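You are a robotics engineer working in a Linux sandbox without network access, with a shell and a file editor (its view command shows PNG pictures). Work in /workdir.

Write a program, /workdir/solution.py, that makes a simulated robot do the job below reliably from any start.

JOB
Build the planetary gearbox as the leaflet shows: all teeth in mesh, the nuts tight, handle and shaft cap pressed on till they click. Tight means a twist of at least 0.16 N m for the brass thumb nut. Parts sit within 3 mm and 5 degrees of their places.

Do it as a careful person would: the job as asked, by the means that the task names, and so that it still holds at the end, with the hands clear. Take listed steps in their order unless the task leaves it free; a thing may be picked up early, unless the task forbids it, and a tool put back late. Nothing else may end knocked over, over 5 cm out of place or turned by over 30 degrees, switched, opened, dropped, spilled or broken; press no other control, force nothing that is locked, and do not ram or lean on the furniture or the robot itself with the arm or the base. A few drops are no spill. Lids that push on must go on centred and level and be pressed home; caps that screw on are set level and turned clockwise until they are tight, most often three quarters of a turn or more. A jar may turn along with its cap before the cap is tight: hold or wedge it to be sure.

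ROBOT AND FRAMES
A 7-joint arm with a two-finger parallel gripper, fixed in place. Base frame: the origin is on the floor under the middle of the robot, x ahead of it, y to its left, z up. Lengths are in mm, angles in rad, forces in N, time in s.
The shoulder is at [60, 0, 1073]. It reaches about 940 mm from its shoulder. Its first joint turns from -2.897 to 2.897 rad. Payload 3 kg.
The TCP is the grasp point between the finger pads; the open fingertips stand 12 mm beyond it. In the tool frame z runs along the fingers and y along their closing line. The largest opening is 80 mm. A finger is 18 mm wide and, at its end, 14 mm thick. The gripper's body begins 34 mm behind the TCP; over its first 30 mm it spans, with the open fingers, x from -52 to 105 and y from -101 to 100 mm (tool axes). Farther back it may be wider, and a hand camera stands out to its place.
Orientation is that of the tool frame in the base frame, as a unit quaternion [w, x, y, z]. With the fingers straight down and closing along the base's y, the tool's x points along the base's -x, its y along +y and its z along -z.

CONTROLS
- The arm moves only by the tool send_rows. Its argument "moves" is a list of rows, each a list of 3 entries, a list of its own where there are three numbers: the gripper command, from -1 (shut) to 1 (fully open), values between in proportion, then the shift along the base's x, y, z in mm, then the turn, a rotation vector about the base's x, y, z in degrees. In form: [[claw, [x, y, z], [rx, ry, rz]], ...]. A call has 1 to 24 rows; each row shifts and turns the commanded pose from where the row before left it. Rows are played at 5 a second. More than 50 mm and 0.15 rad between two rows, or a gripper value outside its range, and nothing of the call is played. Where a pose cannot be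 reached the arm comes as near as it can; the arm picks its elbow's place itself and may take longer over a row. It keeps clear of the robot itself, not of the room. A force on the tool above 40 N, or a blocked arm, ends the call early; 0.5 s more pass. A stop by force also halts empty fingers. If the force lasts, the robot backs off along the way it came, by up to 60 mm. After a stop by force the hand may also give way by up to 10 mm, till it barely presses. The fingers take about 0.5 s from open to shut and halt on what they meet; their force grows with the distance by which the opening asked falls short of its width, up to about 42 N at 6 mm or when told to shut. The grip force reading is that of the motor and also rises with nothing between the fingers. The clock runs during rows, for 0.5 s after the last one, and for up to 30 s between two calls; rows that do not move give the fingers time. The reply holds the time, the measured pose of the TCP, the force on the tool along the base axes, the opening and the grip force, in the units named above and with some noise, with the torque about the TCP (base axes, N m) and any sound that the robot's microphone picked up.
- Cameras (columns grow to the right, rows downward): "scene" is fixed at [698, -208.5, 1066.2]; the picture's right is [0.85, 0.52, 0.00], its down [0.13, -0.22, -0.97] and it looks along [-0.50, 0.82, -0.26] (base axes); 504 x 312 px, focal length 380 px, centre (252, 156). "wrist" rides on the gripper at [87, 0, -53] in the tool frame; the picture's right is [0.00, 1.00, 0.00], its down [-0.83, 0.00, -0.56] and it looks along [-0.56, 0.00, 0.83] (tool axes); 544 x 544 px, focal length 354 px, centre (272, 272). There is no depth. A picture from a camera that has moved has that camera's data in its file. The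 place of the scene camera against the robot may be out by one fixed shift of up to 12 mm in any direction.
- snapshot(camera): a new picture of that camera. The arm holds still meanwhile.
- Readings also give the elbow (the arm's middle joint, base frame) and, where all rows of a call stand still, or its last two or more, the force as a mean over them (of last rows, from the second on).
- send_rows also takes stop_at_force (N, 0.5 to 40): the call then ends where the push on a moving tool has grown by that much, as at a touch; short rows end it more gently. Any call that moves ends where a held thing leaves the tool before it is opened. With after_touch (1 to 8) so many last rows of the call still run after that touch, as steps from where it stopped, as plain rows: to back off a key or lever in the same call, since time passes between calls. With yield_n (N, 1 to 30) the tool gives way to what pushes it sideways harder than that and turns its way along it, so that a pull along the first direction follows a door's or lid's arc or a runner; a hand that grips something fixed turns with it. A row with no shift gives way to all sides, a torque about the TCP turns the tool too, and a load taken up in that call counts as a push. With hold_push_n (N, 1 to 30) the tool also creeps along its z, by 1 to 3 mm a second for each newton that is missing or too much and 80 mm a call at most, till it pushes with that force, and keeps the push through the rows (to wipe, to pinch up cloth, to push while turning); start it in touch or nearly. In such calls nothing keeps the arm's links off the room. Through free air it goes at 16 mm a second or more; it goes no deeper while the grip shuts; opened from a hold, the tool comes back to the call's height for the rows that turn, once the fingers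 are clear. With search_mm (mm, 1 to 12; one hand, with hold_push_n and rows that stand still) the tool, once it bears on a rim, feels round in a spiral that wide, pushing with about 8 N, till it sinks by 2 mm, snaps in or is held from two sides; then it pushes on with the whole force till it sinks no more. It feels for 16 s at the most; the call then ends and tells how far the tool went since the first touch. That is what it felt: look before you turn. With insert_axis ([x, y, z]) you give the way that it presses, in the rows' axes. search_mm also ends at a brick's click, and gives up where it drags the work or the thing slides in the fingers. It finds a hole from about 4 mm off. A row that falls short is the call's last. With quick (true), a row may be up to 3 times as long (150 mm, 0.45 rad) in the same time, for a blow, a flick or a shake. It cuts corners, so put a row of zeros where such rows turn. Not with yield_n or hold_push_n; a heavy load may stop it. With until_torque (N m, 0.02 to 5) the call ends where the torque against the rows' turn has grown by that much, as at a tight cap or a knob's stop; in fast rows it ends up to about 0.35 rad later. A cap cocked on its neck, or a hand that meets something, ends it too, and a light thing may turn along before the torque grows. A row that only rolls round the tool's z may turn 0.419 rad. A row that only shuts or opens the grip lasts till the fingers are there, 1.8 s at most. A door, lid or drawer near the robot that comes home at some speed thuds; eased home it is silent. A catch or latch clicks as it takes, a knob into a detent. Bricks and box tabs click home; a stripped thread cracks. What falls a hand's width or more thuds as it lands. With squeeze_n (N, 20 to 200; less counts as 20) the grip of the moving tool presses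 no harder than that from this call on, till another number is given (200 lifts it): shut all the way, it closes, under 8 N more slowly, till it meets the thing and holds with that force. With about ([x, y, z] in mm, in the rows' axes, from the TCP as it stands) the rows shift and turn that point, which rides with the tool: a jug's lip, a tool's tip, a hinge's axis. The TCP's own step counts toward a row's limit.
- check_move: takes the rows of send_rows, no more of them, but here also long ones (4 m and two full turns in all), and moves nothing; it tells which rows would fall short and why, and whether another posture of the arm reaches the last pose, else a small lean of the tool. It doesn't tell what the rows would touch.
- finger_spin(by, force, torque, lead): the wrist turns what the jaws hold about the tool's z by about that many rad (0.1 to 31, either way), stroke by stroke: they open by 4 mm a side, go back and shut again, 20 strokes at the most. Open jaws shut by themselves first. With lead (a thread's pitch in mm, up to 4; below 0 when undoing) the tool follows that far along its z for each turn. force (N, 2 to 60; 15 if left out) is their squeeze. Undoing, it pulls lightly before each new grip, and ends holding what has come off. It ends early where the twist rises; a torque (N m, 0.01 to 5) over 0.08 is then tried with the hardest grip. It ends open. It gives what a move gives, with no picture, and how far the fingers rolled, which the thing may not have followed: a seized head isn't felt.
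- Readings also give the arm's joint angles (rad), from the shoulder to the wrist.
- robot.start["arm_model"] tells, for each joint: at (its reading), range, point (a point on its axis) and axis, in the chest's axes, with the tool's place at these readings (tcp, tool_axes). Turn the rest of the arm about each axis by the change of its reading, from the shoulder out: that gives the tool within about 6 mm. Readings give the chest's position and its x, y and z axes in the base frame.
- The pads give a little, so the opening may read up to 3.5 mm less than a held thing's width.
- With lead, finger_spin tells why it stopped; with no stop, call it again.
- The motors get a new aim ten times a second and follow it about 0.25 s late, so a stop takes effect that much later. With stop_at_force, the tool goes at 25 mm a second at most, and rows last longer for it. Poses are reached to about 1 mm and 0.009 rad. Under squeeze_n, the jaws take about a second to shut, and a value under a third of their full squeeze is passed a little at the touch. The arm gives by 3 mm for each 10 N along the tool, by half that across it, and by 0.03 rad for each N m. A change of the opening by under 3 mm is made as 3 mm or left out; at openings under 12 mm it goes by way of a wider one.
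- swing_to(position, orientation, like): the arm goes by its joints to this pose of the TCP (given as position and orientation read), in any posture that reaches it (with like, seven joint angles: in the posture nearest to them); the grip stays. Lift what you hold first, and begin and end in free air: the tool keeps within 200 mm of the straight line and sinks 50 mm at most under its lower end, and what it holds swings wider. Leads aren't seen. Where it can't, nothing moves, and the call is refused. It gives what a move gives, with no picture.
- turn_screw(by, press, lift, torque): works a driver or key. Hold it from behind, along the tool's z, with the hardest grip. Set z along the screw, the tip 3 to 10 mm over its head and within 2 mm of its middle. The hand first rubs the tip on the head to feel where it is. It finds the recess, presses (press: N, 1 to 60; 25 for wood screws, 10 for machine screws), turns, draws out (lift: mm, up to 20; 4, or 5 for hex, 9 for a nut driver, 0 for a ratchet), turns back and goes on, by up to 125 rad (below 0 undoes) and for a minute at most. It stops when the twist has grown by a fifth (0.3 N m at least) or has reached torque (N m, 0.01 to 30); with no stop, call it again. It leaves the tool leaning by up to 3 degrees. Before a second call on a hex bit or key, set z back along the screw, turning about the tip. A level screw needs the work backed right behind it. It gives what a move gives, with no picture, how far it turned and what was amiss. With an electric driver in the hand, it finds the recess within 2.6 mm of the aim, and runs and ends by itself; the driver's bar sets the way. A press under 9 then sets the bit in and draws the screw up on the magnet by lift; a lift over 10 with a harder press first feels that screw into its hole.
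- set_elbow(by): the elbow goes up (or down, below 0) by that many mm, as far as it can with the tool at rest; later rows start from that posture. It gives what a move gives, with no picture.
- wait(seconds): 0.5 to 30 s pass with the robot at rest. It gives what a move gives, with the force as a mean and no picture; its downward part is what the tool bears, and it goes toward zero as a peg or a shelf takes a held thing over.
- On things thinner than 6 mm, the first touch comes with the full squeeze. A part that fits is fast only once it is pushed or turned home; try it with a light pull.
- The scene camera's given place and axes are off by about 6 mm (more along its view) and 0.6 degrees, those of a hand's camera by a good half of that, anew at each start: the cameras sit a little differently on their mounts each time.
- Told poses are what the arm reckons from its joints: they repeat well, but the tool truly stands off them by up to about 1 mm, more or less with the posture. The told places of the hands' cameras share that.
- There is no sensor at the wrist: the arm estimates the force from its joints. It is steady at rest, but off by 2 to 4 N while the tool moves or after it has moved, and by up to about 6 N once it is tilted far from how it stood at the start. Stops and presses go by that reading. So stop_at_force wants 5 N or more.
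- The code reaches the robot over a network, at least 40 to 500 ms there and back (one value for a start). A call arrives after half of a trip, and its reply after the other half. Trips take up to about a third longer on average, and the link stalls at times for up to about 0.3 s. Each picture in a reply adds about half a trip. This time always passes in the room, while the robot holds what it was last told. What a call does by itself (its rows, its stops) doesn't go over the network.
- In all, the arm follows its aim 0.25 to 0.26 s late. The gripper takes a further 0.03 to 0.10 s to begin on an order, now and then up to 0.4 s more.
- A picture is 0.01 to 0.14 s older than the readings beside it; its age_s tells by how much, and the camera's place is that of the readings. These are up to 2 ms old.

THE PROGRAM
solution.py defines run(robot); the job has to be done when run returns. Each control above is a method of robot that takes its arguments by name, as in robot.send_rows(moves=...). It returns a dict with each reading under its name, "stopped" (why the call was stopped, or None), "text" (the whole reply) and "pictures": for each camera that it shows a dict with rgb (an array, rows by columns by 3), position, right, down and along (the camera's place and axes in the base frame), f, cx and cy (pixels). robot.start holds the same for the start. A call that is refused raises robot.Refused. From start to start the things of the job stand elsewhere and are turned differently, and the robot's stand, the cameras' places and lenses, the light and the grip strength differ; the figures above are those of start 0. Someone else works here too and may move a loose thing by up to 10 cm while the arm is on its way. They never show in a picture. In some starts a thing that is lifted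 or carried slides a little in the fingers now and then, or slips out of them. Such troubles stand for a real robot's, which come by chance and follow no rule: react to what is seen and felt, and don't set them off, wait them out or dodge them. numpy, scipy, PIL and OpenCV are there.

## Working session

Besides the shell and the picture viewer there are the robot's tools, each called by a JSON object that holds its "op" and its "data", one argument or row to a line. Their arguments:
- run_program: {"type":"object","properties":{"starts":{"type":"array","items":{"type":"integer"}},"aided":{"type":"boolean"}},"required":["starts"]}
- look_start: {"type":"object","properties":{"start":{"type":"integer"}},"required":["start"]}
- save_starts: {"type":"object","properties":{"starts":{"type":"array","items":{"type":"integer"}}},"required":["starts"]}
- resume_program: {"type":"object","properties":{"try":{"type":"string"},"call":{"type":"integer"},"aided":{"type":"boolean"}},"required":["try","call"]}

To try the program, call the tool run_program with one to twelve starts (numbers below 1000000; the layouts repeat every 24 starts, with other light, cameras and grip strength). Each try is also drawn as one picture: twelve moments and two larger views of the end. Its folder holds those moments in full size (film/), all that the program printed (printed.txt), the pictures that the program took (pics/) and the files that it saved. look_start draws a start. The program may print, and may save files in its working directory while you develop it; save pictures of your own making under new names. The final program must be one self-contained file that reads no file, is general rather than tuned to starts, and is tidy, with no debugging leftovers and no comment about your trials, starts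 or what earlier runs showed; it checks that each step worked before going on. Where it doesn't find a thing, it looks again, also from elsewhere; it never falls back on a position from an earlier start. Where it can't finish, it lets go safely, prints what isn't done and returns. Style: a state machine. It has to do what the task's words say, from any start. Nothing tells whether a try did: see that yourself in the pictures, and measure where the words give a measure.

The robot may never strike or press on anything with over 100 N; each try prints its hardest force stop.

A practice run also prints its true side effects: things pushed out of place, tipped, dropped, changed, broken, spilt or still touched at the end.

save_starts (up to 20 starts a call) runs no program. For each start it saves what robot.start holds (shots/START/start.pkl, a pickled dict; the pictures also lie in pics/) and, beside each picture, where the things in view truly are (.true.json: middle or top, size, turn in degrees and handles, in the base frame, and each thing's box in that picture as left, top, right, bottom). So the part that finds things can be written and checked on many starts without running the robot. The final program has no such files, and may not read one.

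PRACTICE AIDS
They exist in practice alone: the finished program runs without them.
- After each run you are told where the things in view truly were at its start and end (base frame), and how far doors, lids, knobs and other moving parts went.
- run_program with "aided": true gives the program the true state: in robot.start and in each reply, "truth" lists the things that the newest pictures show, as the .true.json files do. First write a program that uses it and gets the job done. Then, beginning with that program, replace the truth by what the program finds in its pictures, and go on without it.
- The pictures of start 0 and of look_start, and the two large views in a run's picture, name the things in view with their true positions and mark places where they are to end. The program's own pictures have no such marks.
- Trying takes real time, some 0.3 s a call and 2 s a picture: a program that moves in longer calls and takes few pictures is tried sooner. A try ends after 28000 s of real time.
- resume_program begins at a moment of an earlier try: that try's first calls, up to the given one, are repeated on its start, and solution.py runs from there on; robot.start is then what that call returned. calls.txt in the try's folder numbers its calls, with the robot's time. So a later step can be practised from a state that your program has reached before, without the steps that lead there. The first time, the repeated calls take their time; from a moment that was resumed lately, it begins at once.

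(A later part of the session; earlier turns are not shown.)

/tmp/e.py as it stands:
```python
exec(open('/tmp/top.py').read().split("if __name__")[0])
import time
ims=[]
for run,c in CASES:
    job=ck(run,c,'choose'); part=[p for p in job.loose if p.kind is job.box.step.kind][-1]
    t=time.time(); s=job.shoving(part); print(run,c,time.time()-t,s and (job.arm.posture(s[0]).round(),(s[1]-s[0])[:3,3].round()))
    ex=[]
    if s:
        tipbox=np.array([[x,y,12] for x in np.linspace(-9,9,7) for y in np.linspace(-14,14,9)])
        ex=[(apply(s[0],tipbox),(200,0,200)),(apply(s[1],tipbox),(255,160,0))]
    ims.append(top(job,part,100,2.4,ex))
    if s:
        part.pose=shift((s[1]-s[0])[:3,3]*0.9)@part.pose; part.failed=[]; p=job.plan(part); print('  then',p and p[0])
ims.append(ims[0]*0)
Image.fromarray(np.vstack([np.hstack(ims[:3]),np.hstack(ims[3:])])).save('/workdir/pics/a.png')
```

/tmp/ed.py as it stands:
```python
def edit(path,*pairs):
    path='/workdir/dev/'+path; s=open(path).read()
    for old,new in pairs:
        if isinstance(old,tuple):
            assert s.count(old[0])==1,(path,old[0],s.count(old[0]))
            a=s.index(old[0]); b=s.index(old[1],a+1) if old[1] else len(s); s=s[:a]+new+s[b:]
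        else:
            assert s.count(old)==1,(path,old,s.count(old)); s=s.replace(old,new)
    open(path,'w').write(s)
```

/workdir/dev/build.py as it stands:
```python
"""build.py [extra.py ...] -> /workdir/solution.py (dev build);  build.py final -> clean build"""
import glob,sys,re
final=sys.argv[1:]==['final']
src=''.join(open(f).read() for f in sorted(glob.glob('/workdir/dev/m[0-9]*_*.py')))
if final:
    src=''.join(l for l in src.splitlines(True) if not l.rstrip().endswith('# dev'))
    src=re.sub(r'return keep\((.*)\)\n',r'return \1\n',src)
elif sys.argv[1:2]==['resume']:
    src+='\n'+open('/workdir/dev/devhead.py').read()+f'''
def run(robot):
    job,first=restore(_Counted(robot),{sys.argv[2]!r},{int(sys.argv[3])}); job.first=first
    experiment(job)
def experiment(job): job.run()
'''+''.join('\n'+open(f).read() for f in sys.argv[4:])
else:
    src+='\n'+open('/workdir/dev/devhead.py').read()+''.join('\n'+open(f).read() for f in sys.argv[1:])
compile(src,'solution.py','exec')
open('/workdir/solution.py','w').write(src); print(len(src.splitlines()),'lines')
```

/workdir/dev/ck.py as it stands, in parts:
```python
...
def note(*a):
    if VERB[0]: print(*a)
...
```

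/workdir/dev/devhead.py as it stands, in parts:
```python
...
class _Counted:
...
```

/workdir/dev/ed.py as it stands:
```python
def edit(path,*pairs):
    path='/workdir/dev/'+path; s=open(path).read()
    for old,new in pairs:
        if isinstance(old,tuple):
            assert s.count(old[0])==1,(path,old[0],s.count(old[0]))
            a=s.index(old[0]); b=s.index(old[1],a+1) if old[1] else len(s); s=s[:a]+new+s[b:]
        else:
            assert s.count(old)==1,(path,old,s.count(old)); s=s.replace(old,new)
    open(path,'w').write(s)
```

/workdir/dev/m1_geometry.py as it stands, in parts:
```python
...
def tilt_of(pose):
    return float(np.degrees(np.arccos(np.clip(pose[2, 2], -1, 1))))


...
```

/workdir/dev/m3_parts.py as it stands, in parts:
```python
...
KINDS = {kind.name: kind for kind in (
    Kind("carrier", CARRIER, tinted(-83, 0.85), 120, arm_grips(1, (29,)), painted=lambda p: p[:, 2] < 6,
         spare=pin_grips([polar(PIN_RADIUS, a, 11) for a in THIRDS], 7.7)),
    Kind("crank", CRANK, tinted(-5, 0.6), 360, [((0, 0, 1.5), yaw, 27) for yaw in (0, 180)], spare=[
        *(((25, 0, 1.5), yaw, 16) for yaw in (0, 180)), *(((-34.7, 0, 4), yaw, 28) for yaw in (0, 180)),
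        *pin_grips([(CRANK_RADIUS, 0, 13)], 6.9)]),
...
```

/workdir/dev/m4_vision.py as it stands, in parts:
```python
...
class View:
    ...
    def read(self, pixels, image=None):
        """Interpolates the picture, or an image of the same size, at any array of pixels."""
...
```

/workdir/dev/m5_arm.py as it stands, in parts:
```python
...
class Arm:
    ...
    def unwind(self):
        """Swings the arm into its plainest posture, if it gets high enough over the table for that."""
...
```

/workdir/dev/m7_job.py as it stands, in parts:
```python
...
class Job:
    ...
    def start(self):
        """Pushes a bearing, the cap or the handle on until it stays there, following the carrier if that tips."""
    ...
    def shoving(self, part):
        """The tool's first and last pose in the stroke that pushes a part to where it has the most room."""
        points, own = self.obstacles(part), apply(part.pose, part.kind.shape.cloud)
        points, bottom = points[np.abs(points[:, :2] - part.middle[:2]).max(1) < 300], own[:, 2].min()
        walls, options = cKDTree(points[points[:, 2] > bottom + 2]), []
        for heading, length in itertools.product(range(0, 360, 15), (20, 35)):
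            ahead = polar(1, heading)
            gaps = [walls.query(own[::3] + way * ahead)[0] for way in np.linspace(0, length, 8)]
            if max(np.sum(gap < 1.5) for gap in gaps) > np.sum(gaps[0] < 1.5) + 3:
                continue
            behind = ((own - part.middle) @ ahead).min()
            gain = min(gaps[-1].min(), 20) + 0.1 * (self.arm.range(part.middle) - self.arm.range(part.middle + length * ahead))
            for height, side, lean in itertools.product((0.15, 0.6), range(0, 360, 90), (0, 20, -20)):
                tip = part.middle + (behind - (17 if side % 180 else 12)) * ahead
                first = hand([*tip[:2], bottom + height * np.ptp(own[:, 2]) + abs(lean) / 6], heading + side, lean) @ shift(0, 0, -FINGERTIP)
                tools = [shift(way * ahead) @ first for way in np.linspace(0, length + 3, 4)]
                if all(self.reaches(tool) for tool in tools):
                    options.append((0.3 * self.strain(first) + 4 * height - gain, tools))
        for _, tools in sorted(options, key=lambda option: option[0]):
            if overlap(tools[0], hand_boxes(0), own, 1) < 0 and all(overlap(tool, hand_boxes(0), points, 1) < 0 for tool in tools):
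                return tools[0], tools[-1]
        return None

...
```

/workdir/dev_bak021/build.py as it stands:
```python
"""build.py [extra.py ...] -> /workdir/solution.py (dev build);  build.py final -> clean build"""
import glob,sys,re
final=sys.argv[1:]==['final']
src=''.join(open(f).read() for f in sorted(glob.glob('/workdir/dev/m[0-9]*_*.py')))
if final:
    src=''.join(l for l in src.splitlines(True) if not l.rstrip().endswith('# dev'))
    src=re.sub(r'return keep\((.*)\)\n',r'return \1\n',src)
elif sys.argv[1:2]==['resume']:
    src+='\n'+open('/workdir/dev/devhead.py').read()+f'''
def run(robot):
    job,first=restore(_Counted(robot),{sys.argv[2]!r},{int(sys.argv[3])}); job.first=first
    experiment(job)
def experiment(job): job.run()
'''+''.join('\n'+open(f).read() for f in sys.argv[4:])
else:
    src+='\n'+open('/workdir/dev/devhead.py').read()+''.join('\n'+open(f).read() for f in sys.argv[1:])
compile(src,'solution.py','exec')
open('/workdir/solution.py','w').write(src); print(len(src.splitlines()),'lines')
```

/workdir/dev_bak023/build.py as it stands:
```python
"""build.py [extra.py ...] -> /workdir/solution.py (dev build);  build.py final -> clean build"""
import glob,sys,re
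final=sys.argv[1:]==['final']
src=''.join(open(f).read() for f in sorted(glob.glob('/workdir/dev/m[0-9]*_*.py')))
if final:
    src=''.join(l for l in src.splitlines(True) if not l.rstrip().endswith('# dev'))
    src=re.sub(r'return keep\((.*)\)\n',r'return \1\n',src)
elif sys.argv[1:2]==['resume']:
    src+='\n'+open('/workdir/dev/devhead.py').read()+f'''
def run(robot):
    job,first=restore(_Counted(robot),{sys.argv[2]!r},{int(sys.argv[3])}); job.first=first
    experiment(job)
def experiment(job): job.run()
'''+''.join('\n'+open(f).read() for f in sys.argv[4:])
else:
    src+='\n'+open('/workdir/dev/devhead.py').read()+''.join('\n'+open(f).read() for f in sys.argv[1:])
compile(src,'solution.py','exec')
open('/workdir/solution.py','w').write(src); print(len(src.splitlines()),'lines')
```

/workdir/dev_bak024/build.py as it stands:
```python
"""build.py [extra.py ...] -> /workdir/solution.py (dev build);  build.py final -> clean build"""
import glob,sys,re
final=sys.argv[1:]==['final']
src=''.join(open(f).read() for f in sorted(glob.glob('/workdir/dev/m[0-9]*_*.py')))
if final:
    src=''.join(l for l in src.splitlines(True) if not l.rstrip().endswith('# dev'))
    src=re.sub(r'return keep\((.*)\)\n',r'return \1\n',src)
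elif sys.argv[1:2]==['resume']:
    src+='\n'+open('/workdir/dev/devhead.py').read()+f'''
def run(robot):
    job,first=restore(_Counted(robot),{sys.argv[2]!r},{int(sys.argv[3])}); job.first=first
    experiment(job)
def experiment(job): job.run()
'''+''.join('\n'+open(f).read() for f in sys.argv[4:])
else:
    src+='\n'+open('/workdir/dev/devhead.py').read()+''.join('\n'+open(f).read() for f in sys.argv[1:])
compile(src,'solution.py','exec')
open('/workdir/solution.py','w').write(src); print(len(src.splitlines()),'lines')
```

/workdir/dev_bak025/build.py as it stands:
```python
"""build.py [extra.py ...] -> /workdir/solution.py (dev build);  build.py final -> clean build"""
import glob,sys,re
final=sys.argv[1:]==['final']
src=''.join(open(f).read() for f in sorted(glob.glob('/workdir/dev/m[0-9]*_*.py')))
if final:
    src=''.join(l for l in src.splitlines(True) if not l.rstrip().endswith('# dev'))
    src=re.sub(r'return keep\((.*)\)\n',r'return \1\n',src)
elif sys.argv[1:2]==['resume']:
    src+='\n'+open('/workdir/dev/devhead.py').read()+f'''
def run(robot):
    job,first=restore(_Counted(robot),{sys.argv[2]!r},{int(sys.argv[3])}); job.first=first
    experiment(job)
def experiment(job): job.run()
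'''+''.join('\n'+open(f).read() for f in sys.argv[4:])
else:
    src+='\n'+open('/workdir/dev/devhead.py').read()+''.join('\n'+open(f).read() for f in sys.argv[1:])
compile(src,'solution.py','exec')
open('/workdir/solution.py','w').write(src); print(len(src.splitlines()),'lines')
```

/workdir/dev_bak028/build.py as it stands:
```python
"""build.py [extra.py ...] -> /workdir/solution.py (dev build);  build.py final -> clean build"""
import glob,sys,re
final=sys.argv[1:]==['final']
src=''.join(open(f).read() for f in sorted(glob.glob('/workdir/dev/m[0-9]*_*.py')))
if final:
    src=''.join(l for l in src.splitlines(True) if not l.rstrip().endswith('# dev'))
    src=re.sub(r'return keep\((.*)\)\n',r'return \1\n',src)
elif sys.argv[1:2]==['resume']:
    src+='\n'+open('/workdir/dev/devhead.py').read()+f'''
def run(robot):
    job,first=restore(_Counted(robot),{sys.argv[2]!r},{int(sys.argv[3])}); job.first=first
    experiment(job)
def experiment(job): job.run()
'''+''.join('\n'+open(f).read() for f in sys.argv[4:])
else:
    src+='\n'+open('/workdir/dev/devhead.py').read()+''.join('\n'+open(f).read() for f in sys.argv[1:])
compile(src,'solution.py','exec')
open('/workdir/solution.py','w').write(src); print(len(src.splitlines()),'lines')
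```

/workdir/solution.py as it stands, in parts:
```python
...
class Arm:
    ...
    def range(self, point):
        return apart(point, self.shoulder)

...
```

View /workdir/pics/a.png

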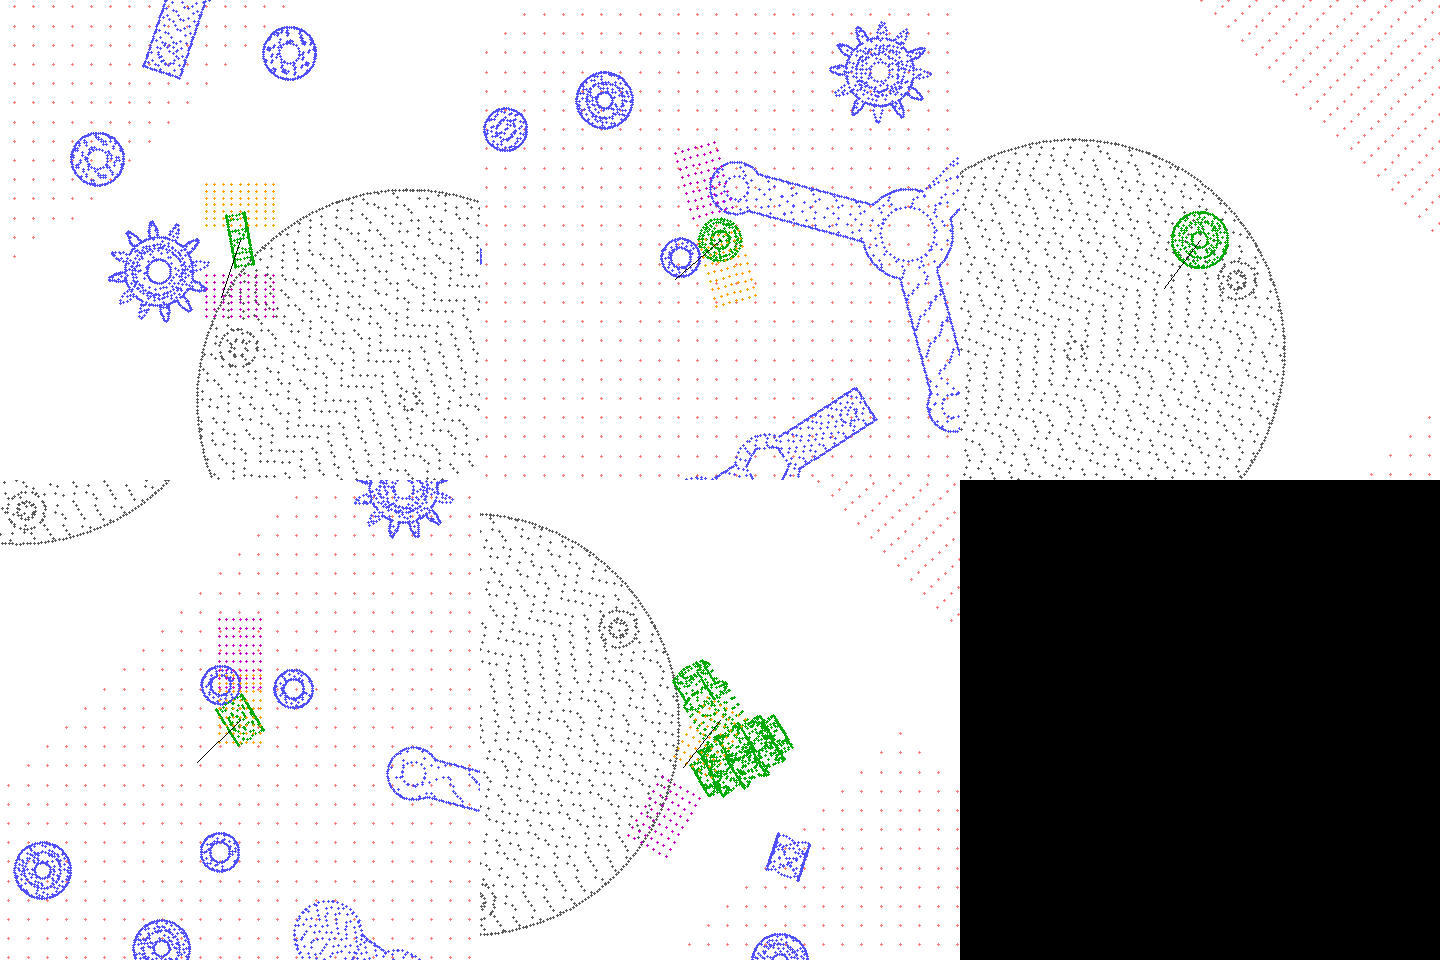

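```bash
cd /workdir; cat > /tmp/e1.py <<'EOF'
exec(open('/workdir/dev/ed.py').read())
edit('m7_job.py',
('''itertools.product(range(0, 360, 15), (20, 35)):''','''itertools.product(range(0, 360, 15), (20, 35, 55)):'''),
('''            gain = min(gaps[-1].min(), 20) + 0.1 * (self.arm.range(part.middle) - self.arm.range(part.middle + length * ahead))
''','''            gain = min(gaps[-1].min(), 20) - 0.05 * length - 0.2 * max(0, self.arm.range(part.middle + length * ahead) - 680)
'''))
EOF
python /tmp/e1.py; python /tmp/e.py; sed -n 150,290p dev/m4_vision.py; cat dev/m2_shape.py; python dev/build.py final; awk 'length>120' solution.py | wc -l;  awk 'length>130' solution.py | wc -l; python -m pyflakes solution.py 2>&1 | head
```

```text
027_start48 312 1.1325616836547852 (array([665.,  72., 768.,  18.,  -6.,  19.]), array([ 0., 38.,  0.]))
  then 127.59314533955387
027_start48 394 1.2491376399993896 (array([576.,  44., 777., -14.,  -5., -19.]), array([ 19., -33.,   0.]))
  then 206.8794027737798
027_start99 268 5.244556427001953 None
027_start107 117 2.961937427520752 (array([632.,  46., 773., -46.,  14.,  14.]), array([  0., -23.,   0.]))
  then 178.32696862614017
027_start107 620 1.1624400615692139 (array([714.,  54., 778.,  51.,   0.,  -0.]), array([22.,  6.,  0.]))
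  then 162.87742238288294
        index = index[view.sees(apply(pose, outside), [(shape, pose), *others, *view.fingers(), *view.load])]
        index = index[::1 + len(index) // most]
        outline = cls(view, pose, shape.point[index], shape.tangent[index], reach)
        outside = shape.point[index] + 0.45 * unit(shape.first[index] + shape.second[index])
        outline.weight = np.where(shape.meets(outside, -sight[index]), 0.4, 1.0)
        return outline

    def _find_steps(self, along):
        offsets = np.arange(-self.reach - 3, self.reach + 3.01, self.STEP)
        line = self.start[:, None] + self.normal[:, None] * offsets[:, None]
        profile = sum(self.view.read(line + along[:, None] * side, self.view.light()) for side in (-1.2, 0, 1.2)) / 3
        slope = ndimage.gaussian_filter1d(profile, 0.8 / self.STEP, axis=1, order=1, mode="nearest") / self.STEP
        middle = np.abs(offsets) < 3.1
        scale = 0.5 * (profile[:, middle].mean(1) + profile[:, middle].mean((1, 2))[:, None]) + DARK
        strength = np.linalg.norm(slope / scale[:, None], axis=2) / GAMMA
        left, here, right = strength[:, :-2], strength[:, 1:-1], strength[:, 2:]
        peak = (here > left) & (here >= right) & (np.abs(offsets[1:-1]) <= self.reach)
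        exact = offsets[1:-1] + self.STEP * 0.5 * (left - right) / np.minimum(left - 2 * here + right, -1e-9)
        best = np.argsort(-here * peak, 1)[:, :5]
        self.offset = np.take_along_axis(exact * peak, best, 1)
        self.strength = np.take_along_axis(here * peak, best, 1)

    def travel(self, pose, eye=None):
        """How far each edge sample has moved along its normal at another pose."""
        eye = self.view.eye if eye is None else eye
        return np.sum((self.view.pixels(apply(inverse(eye) @ pose, self.point)) - self.start) * self.normal, 1)

    def match(self, travel, spread):
        """Picks a step for each sample. Gives the distances to them and how far each is trusted."""
        miss = self.offset - travel[:, None]
        merit = self.strength ** 2 / (self.strength ** 2 + 0.07 ** 2) * np.exp(-0.5 * (miss / spread) ** 2)
        pick = np.argmax(merit * self.strength ** 0.5, 1)[:, None]
        return np.take_along_axis(miss, pick, 1)[:, 0], np.take_along_axis(merit, pick, 1)[:, 0]


def adjust(outlines, travels, sigma, spreads, value=None):
    """Robust least squares over a vector whose prior is zero; travels(value) moves the outlines."""
    sigma = np.asarray(sigma, float)
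    value = np.zeros(len(sigma)) if value is None else value.copy()
    now = np.concatenate(travels(value))
    slopes = np.array([(np.concatenate(travels(value + 0.01 * e)) - now) / 0.01 for e in np.eye(len(sigma))]).T
    for spread in spreads:
        matches = [outline.match(travel, spread) for outline, travel in zip(outlines, travels(value))]
        miss, trust = (np.concatenate([m[i] for m in matches]) for i in range(2))
        normal = (slopes.T * trust) @ slopes + np.diag(sigma ** -2.0)
        value += np.linalg.solve(normal, slopes.T @ (trust * miss) - value / sigma ** 2)
    return value


def fit_bodies(bodies, sigma, views, others=(), reach=5.0, most=500):
    """Fits the vector by which bodies(vector) places shapes. Gives it, and how much of each shape's edges was found."""
    value = np.zeros(len(sigma))
    for spread in (reach / 2, (reach / 2 + 0.7) / 2.5, 0.7):
        now = bodies(value)
        pairs = [(k, Outline.of(view, *now[k], [*now[:k], *now[k + 1:], *others], max(2.5, 2 * spread), most))
                 for k in range(len(now)) for view in views]

        def travels(vector):
            placed = bodies(vector)
            return [outline.travel(placed[k][1]) for k, outline in pairs]
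        value = adjust([outline for _, outline in pairs], travels, sigma, spread * np.array([1.3, 1.1, 1, 0.9]), value)
    found = np.zeros((len(now), 2))
    for (k, outline), travel in zip(pairs, travels(value)):
        found[k] += outline.match(travel, 0.8)[1] @ outline.weight, outline.weight.sum()
    return value, found[:, 0] / np.maximum(found[:, 1], 25), found[:, 1]


def fit(shape, pose, views, sigma, others=(), reach=5.0, axes=np.eye(4)):
    """Refines one pose, with sigma given in the axes named. Gives it with the share of its edges that was found."""
    def placed(step):
        return moved(pose, np.r_[axes[:3, :3] @ step[:3], axes[:3, :3] @ step[3:]])
    step, shares, _ = fit_bodies(lambda vector: [(shape, placed(vector))], sigma, views, others, reach)
    return placed(step), float(shares[0])


def evidence(shape, pose, views, others=()):
    """How much the views speak for a shape at a pose, or against it. What they do not show counts for nothing."""
    _, shares, counts = fit_bodies(lambda vector: [(shape, shift(vector) @ pose)], [0.4] * 3, views, others, 3)
    return (shares[0] - 0.38) * counts[0]


def scan(shape, poses, shifts, views, others=(), most=120):
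    """Scores each of the poses under each of the shifts by the contrast along its edges."""
    scores = np.zeros((len(poses), len(shifts)))
    for score, pose in zip(scores, poses):
        count = 0
        for view in views:
            outline = Outline.of(view, shape, pose, others, 0, most)
            pixels = view.project(apply(pose, outline.point) + shifts[:, None])
            score += (view.contrast(pixels, outline.normal) * view.inside(pixels)).sum(1)
            count += len(outline.point)
        score /= max(count, 20)
    return scores


def grid(reach, step):
    """Level shifts on a square grid, within a circle."""
    line = np.arange(-np.ceil(reach / step), np.ceil(reach / step) + 1) * step
    shifts = np.array([(x, y, 0) for x in line for y in line])
    return shifts[np.linalg.norm(shifts, axis=1) <= reach + step / 2]


def best_of(shape, poses, shifts, views, others=()):
    scores = scan(shape, poses, shifts, views, others)
    i, k = np.unravel_index(np.argmax(scores), scores.shape)
    return shift(shifts[k]) @ poses[i], float(scores[i, k])


def sight_fingers(camera, views):
    """Finds roughly where the camera sits from where the fingers show in the views."""
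    best = np.zeros(3)
    for reach, step in ((13, 1.0), (1, 0.25)):
        line = np.arange(-reach, reach + 0.01, step)
        shifts = best + np.array(list(itertools.product(line, line, line)))
        scores = -0.002 * np.sum(shifts ** 2, 1)
        for view in views:
            point, tangent = (values[::2] for values in finger_edges(view.gap))
            pixels = view.pixels(apply(inverse(NOMINAL_MOUNT), point - shifts[:, None]))
            normal = Outline(view, view.tool, point, tangent, 0).normal
            scores += view.contrast(pixels, normal).sum(1) / len(views)
        best = shifts[np.argmax(scores)]
    camera.mount = shift(best) @ NOMINAL_MOUNT


def calibrate(camera, views, foot):
    """Fits the camera's mount to the fingers and to the foot seen from several sides. Gives the foot's pose."""
    sigma = [5, 5, 1, 0.1, 0.1, 3] + [5, 5, 5, 0.5, 0.5, 0.5]
    start, value = foot, np.r_[np.zeros(6), difference(camera.mount, NOMINAL_MOUNT)]
    for spread in (4, 3, 2, 1.5, 1, 0.7, 0.7):
        bodies = [Outline.of(view, FOOT, foot, (), max(3, 2 * spread)) for view in views]
        fingers = [Outline(view, view.tool, *finger_edges(view.gap), 3) for view in views]

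        def travels(v):
            mount = moved(NOMINAL_MOUNT, v[6:])
            return ([o.travel(moved(start, v[:6]), o.view.tool @ mount) for o in bodies]
                    + [o.travel(o.view.tool, o.view.tool @ mount) for o in fingers])
        value = adjust(bodies + fingers, travels, sigma, [spread] * 4, value)
        foot, camera.mount = moved(start, value[:6]), moved(NOMINAL_MOUNT, value[6:])
    return foot


# ----------------------------------------------------------------------------------------------
# Shapes. Every part is a stack of upright prisms, some of them holes.
# ----------------------------------------------------------------------------------------------

def circle(diameter, centre=(0, 0), corners=None):
    corners = corners or int(np.clip(diameter * 3, 48, 240))
    angles = np.arange(corners) * 2 * np.pi / corners
    return np.c_[np.cos(angles), np.sin(angles)] * diameter / 2 + np.asarray(centre)[:2]


def rotated(outline, angle):
    return np.asarray(outline, float) @ turn("z", angle)[:2, :2].T


def box(x0, x1, y0, y1):
    return np.array([[x0, y0], [x1, y0], [x1, y1], [x0, y1]], float)


def toothed(count, flank, phase=0.0):
    """A gear's outline from one flank of a tooth, given as rising (radius, half width) pairs."""
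    tooth = [(r, -w) for r, w in flank] + [(r, w) for r, w in flank[::-1]]
    return np.vstack([rotated(tooth, phase + 360.0 * k / count) for k in range(count)])


class Shape:
    """A rigid body: a map of its columns for solid tests and samples of its edges and faces."""

    CELL = 0.2

    def __init__(self, solids, holes=(), marks=(), spacing=1.0):
        self.prisms = [(o, z0, z1, 1) for o, z0, z1 in solids] + [(o, z0, z1, -1) for o, z0, z1 in holes]
        corners = np.vstack([prism[0] for prism in self.prisms])
        self.origin = corners.min(0) - 1
        self._map_columns(np.ceil((corners.max(0) + 1 - self.origin) / self.CELL).astype(int))
        self.bottom, self.top = min(s[1] for s in solids), max(s[2] for s in solids)
        self.radius = float(np.linalg.norm(corners, axis=1).max())
        self.middle = np.array([0, 0, (self.bottom + self.top) / 2])
        self.reach = float(np.hypot(self.radius, (self.top - self.bottom) / 2))
        self._sample(spacing)
        self.cloud = np.vstack([self.point[self.sharp][::2], self.skin[::7]])
        for outline, z, facing in marks:
            self._paint(np.c_[outline, np.full(len(outline), z)], facing)

    def _map_columns(self, size):
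        self.low = np.full(size[::-1], np.inf, np.float32)
        self.high = -self.low
        for outline, z0, z1, sign in self.prisms:
            mask = np.zeros(self.low.shape, np.uint8)
            cv2.fillPoly(mask, [np.round((outline - self.origin) / self.CELL * 16).astype(np.int32)], 1, shift=4)
            mask = mask > 0
            if sign > 0:
                self.low[mask] = np.minimum(self.low[mask], z0)
                self.high[mask] = np.maximum(self.high[mask], z1)
            else:
                from_below, from_above = mask & (self.low > z0 - 0.01), mask & (self.high < z1 + 0.01)
                self.low[from_below] = z1
                self.high[from_above] = z0

    def contains(self, points):
        cell = np.round((points[..., :2] - self.origin) / self.CELL).astype(int)
        column = np.clip(cell[..., 0], 0, self.low.shape[1] - 1)
        row = np.clip(cell[..., 1], 0, self.low.shape[0] - 1)
        return (points[..., 2] > self.low[row, column]) & (points[..., 2] < self.high[row, column])

    def _sample(self, spacing):
        edges, faces = [], []
        for index, (outline, z0, z1, sign) in enumerate(self.prisms):
            start = np.c_[outline, np.zeros(len(outline))]
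            side = np.roll(start, -1, 0) - start
            length = np.linalg.norm(side, axis=1)
            normal = sign * np.cross(unit(side), UP)
            ends = np.cumsum(length)
            along = (np.arange(int(ends[-1] / spacing)) + 0.5) * ends[-1] / int(ends[-1] / spacing)
            k = np.searchsorted(ends, along)
            rim = start[k] + unit(side)[k] * (along - ends[k] + length[k])[:, None]
            for z, facing in ((z0, -sign), (z1, sign)) if sign > 0 else ((z0, -1), (z1, 1)):
                edges.append((rim + z * UP, unit(side)[k], normal[k], np.tile(facing * UP, (len(k), 1)), index))
            before = np.roll(normal, 1, 0)
            convex = sign * np.cross(before, normal)[:, 2] > -0.1
            for z in np.arange(z0 + spacing / 2, z1, spacing):
                edges.append((start[convex] + z * UP, np.tile(UP, (convex.sum(), 1)), before[convex], normal[convex], index))
            for z in np.arange(z0 + spacing, z1 - spacing / 2, 2 * spacing):
                faces.append((rim[::2] + z * UP, normal[k][::2]))
        point, tangent, first, second = (np.vstack([e[i] for e in edges]) for i in range(4))
        prism = np.concatenate([np.full(len(e[0]), e[4]) for e in edges])
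        sharp = np.sum(first * second, 1) < 0.8
        real = self.contains(point - 0.35 * (first + second)) & ~self.contains(point + 0.35 * (first + second))
        for a, b in ((first, second), (second, first)):
            real &= ~(sharp & self.contains(point + 0.45 * a - 0.35 * b))
        self.point, self.tangent, self.first, self.second, self.sharp, self.prism = (
            values[real] for values in (point, tangent, first, second, sharp, prism))
        stride = int(1.5 * spacing / self.CELL)
        rows, columns = np.nonzero((self.high > self.low)[::stride, ::stride])
        xy = np.c_[columns, rows] * stride * self.CELL + self.origin
        for heights, facing in ((self.high, UP), (self.low, -UP)):
            faces.append((np.c_[xy, heights[rows * stride, columns * stride]], np.tile(facing, (len(xy), 1))))
        skin, outward = (np.vstack([f[i] for f in faces]) for i in range(2))
        bare = self.contains(skin - 0.35 * outward) & ~self.contains(skin + 0.35 * outward)
        self.skin, self.outward = skin[bare], outward[bare]

    def _paint(self, line, facing):
        """Adds a line where the colour changes on a level face."""
        normal = np.tile(facing * UP, (len(line), 1))
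        self.point = np.vstack([self.point, line])
        self.tangent = np.vstack([self.tangent, unit(np.roll(line, -1, 0) - np.roll(line, 1, 0))])
        self.first, self.second = np.vstack([self.first, normal]), np.vstack([self.second, normal])
        self.sharp = np.r_[self.sharp, np.ones(len(line), bool)]
        self.prism = np.r_[self.prism, np.full(len(line), -1)]

    def meets(self, points, rays):
        """Tells for each point whether its ray meets the body (all in the body's frame)."""
        nearest = np.sum((self.middle - points) * rays, 1)
        half = self.reach ** 2 - np.sum((self.middle - points) ** 2, 1) + nearest ** 2
        near = np.nonzero((half > 0) & (nearest + np.sqrt(np.abs(half)) > 0))[0]
        met = np.zeros(len(points), bool)
        if len(near):
            enter = np.maximum(nearest[near] - np.sqrt(half[near]), 0)
            leave = nearest[near] + np.sqrt(half[near])
            steps = np.linspace(0, 1, int(np.clip(2 * self.reach, 40, 110))) ** 1.5
            depth = enter[:, None] + (leave - enter)[:, None] * steps
            met[near] = self.contains(points[near, None] + rays[near, None] * depth[..., None]).any(1)
        return met
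2447 lines
75
26
python3.13: No module named pyflakes
```

```bash
cd /workdir; cat > dev/x12.py <<'EOF'
class Stress(Job):
    def choose(self):
        nxt = super().choose()
        lying = self.part is not None and tilt_of(self.part.pose) > 30
        if nxt == self.approach and self.setbacks < 3 and RNG.random() < (0.5 if lying else 0.07):
            self.last_seen = self.part.middle
            note("TESTSHOVE", self.part.kind.name, self.part.middle, round(tilt_of(self.part.pose)))
            return self.shove
        return nxt
    def travel(self, goal):
        if self.room and RNG.random() < 0.015:
            note("TESTUNWIND", self.held is not None); self.arm.unwind()
        return super().travel(goal)
def run(robot):
    global RNG
    RNG = np.random.default_rng(int(robot.start["pictures"]["wrist"]["rgb"].astype(np.int64).sum()))
    if RNG.random() < 0.5:
        note("TESTPIN carrier"); KINDS["carrier"].grips = []
    if RNG.random() < 0.5:
        note("TESTPIN crank"); KINDS["crank"].grips = []; KINDS["crank"].spare = KINDS["crank"].spare[4:]
    Stress(_Counted(robot)).run()
EOF
python dev/build.py dev/x12.py; df -h /workdir | tail -1; free -g | head -2
```

```text
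2553 lines
/dev/vda        252G   16G   66G  20% /
               total        used        free      shared  buff/cache   available
Mem:               3           0           3           0           0           3
```

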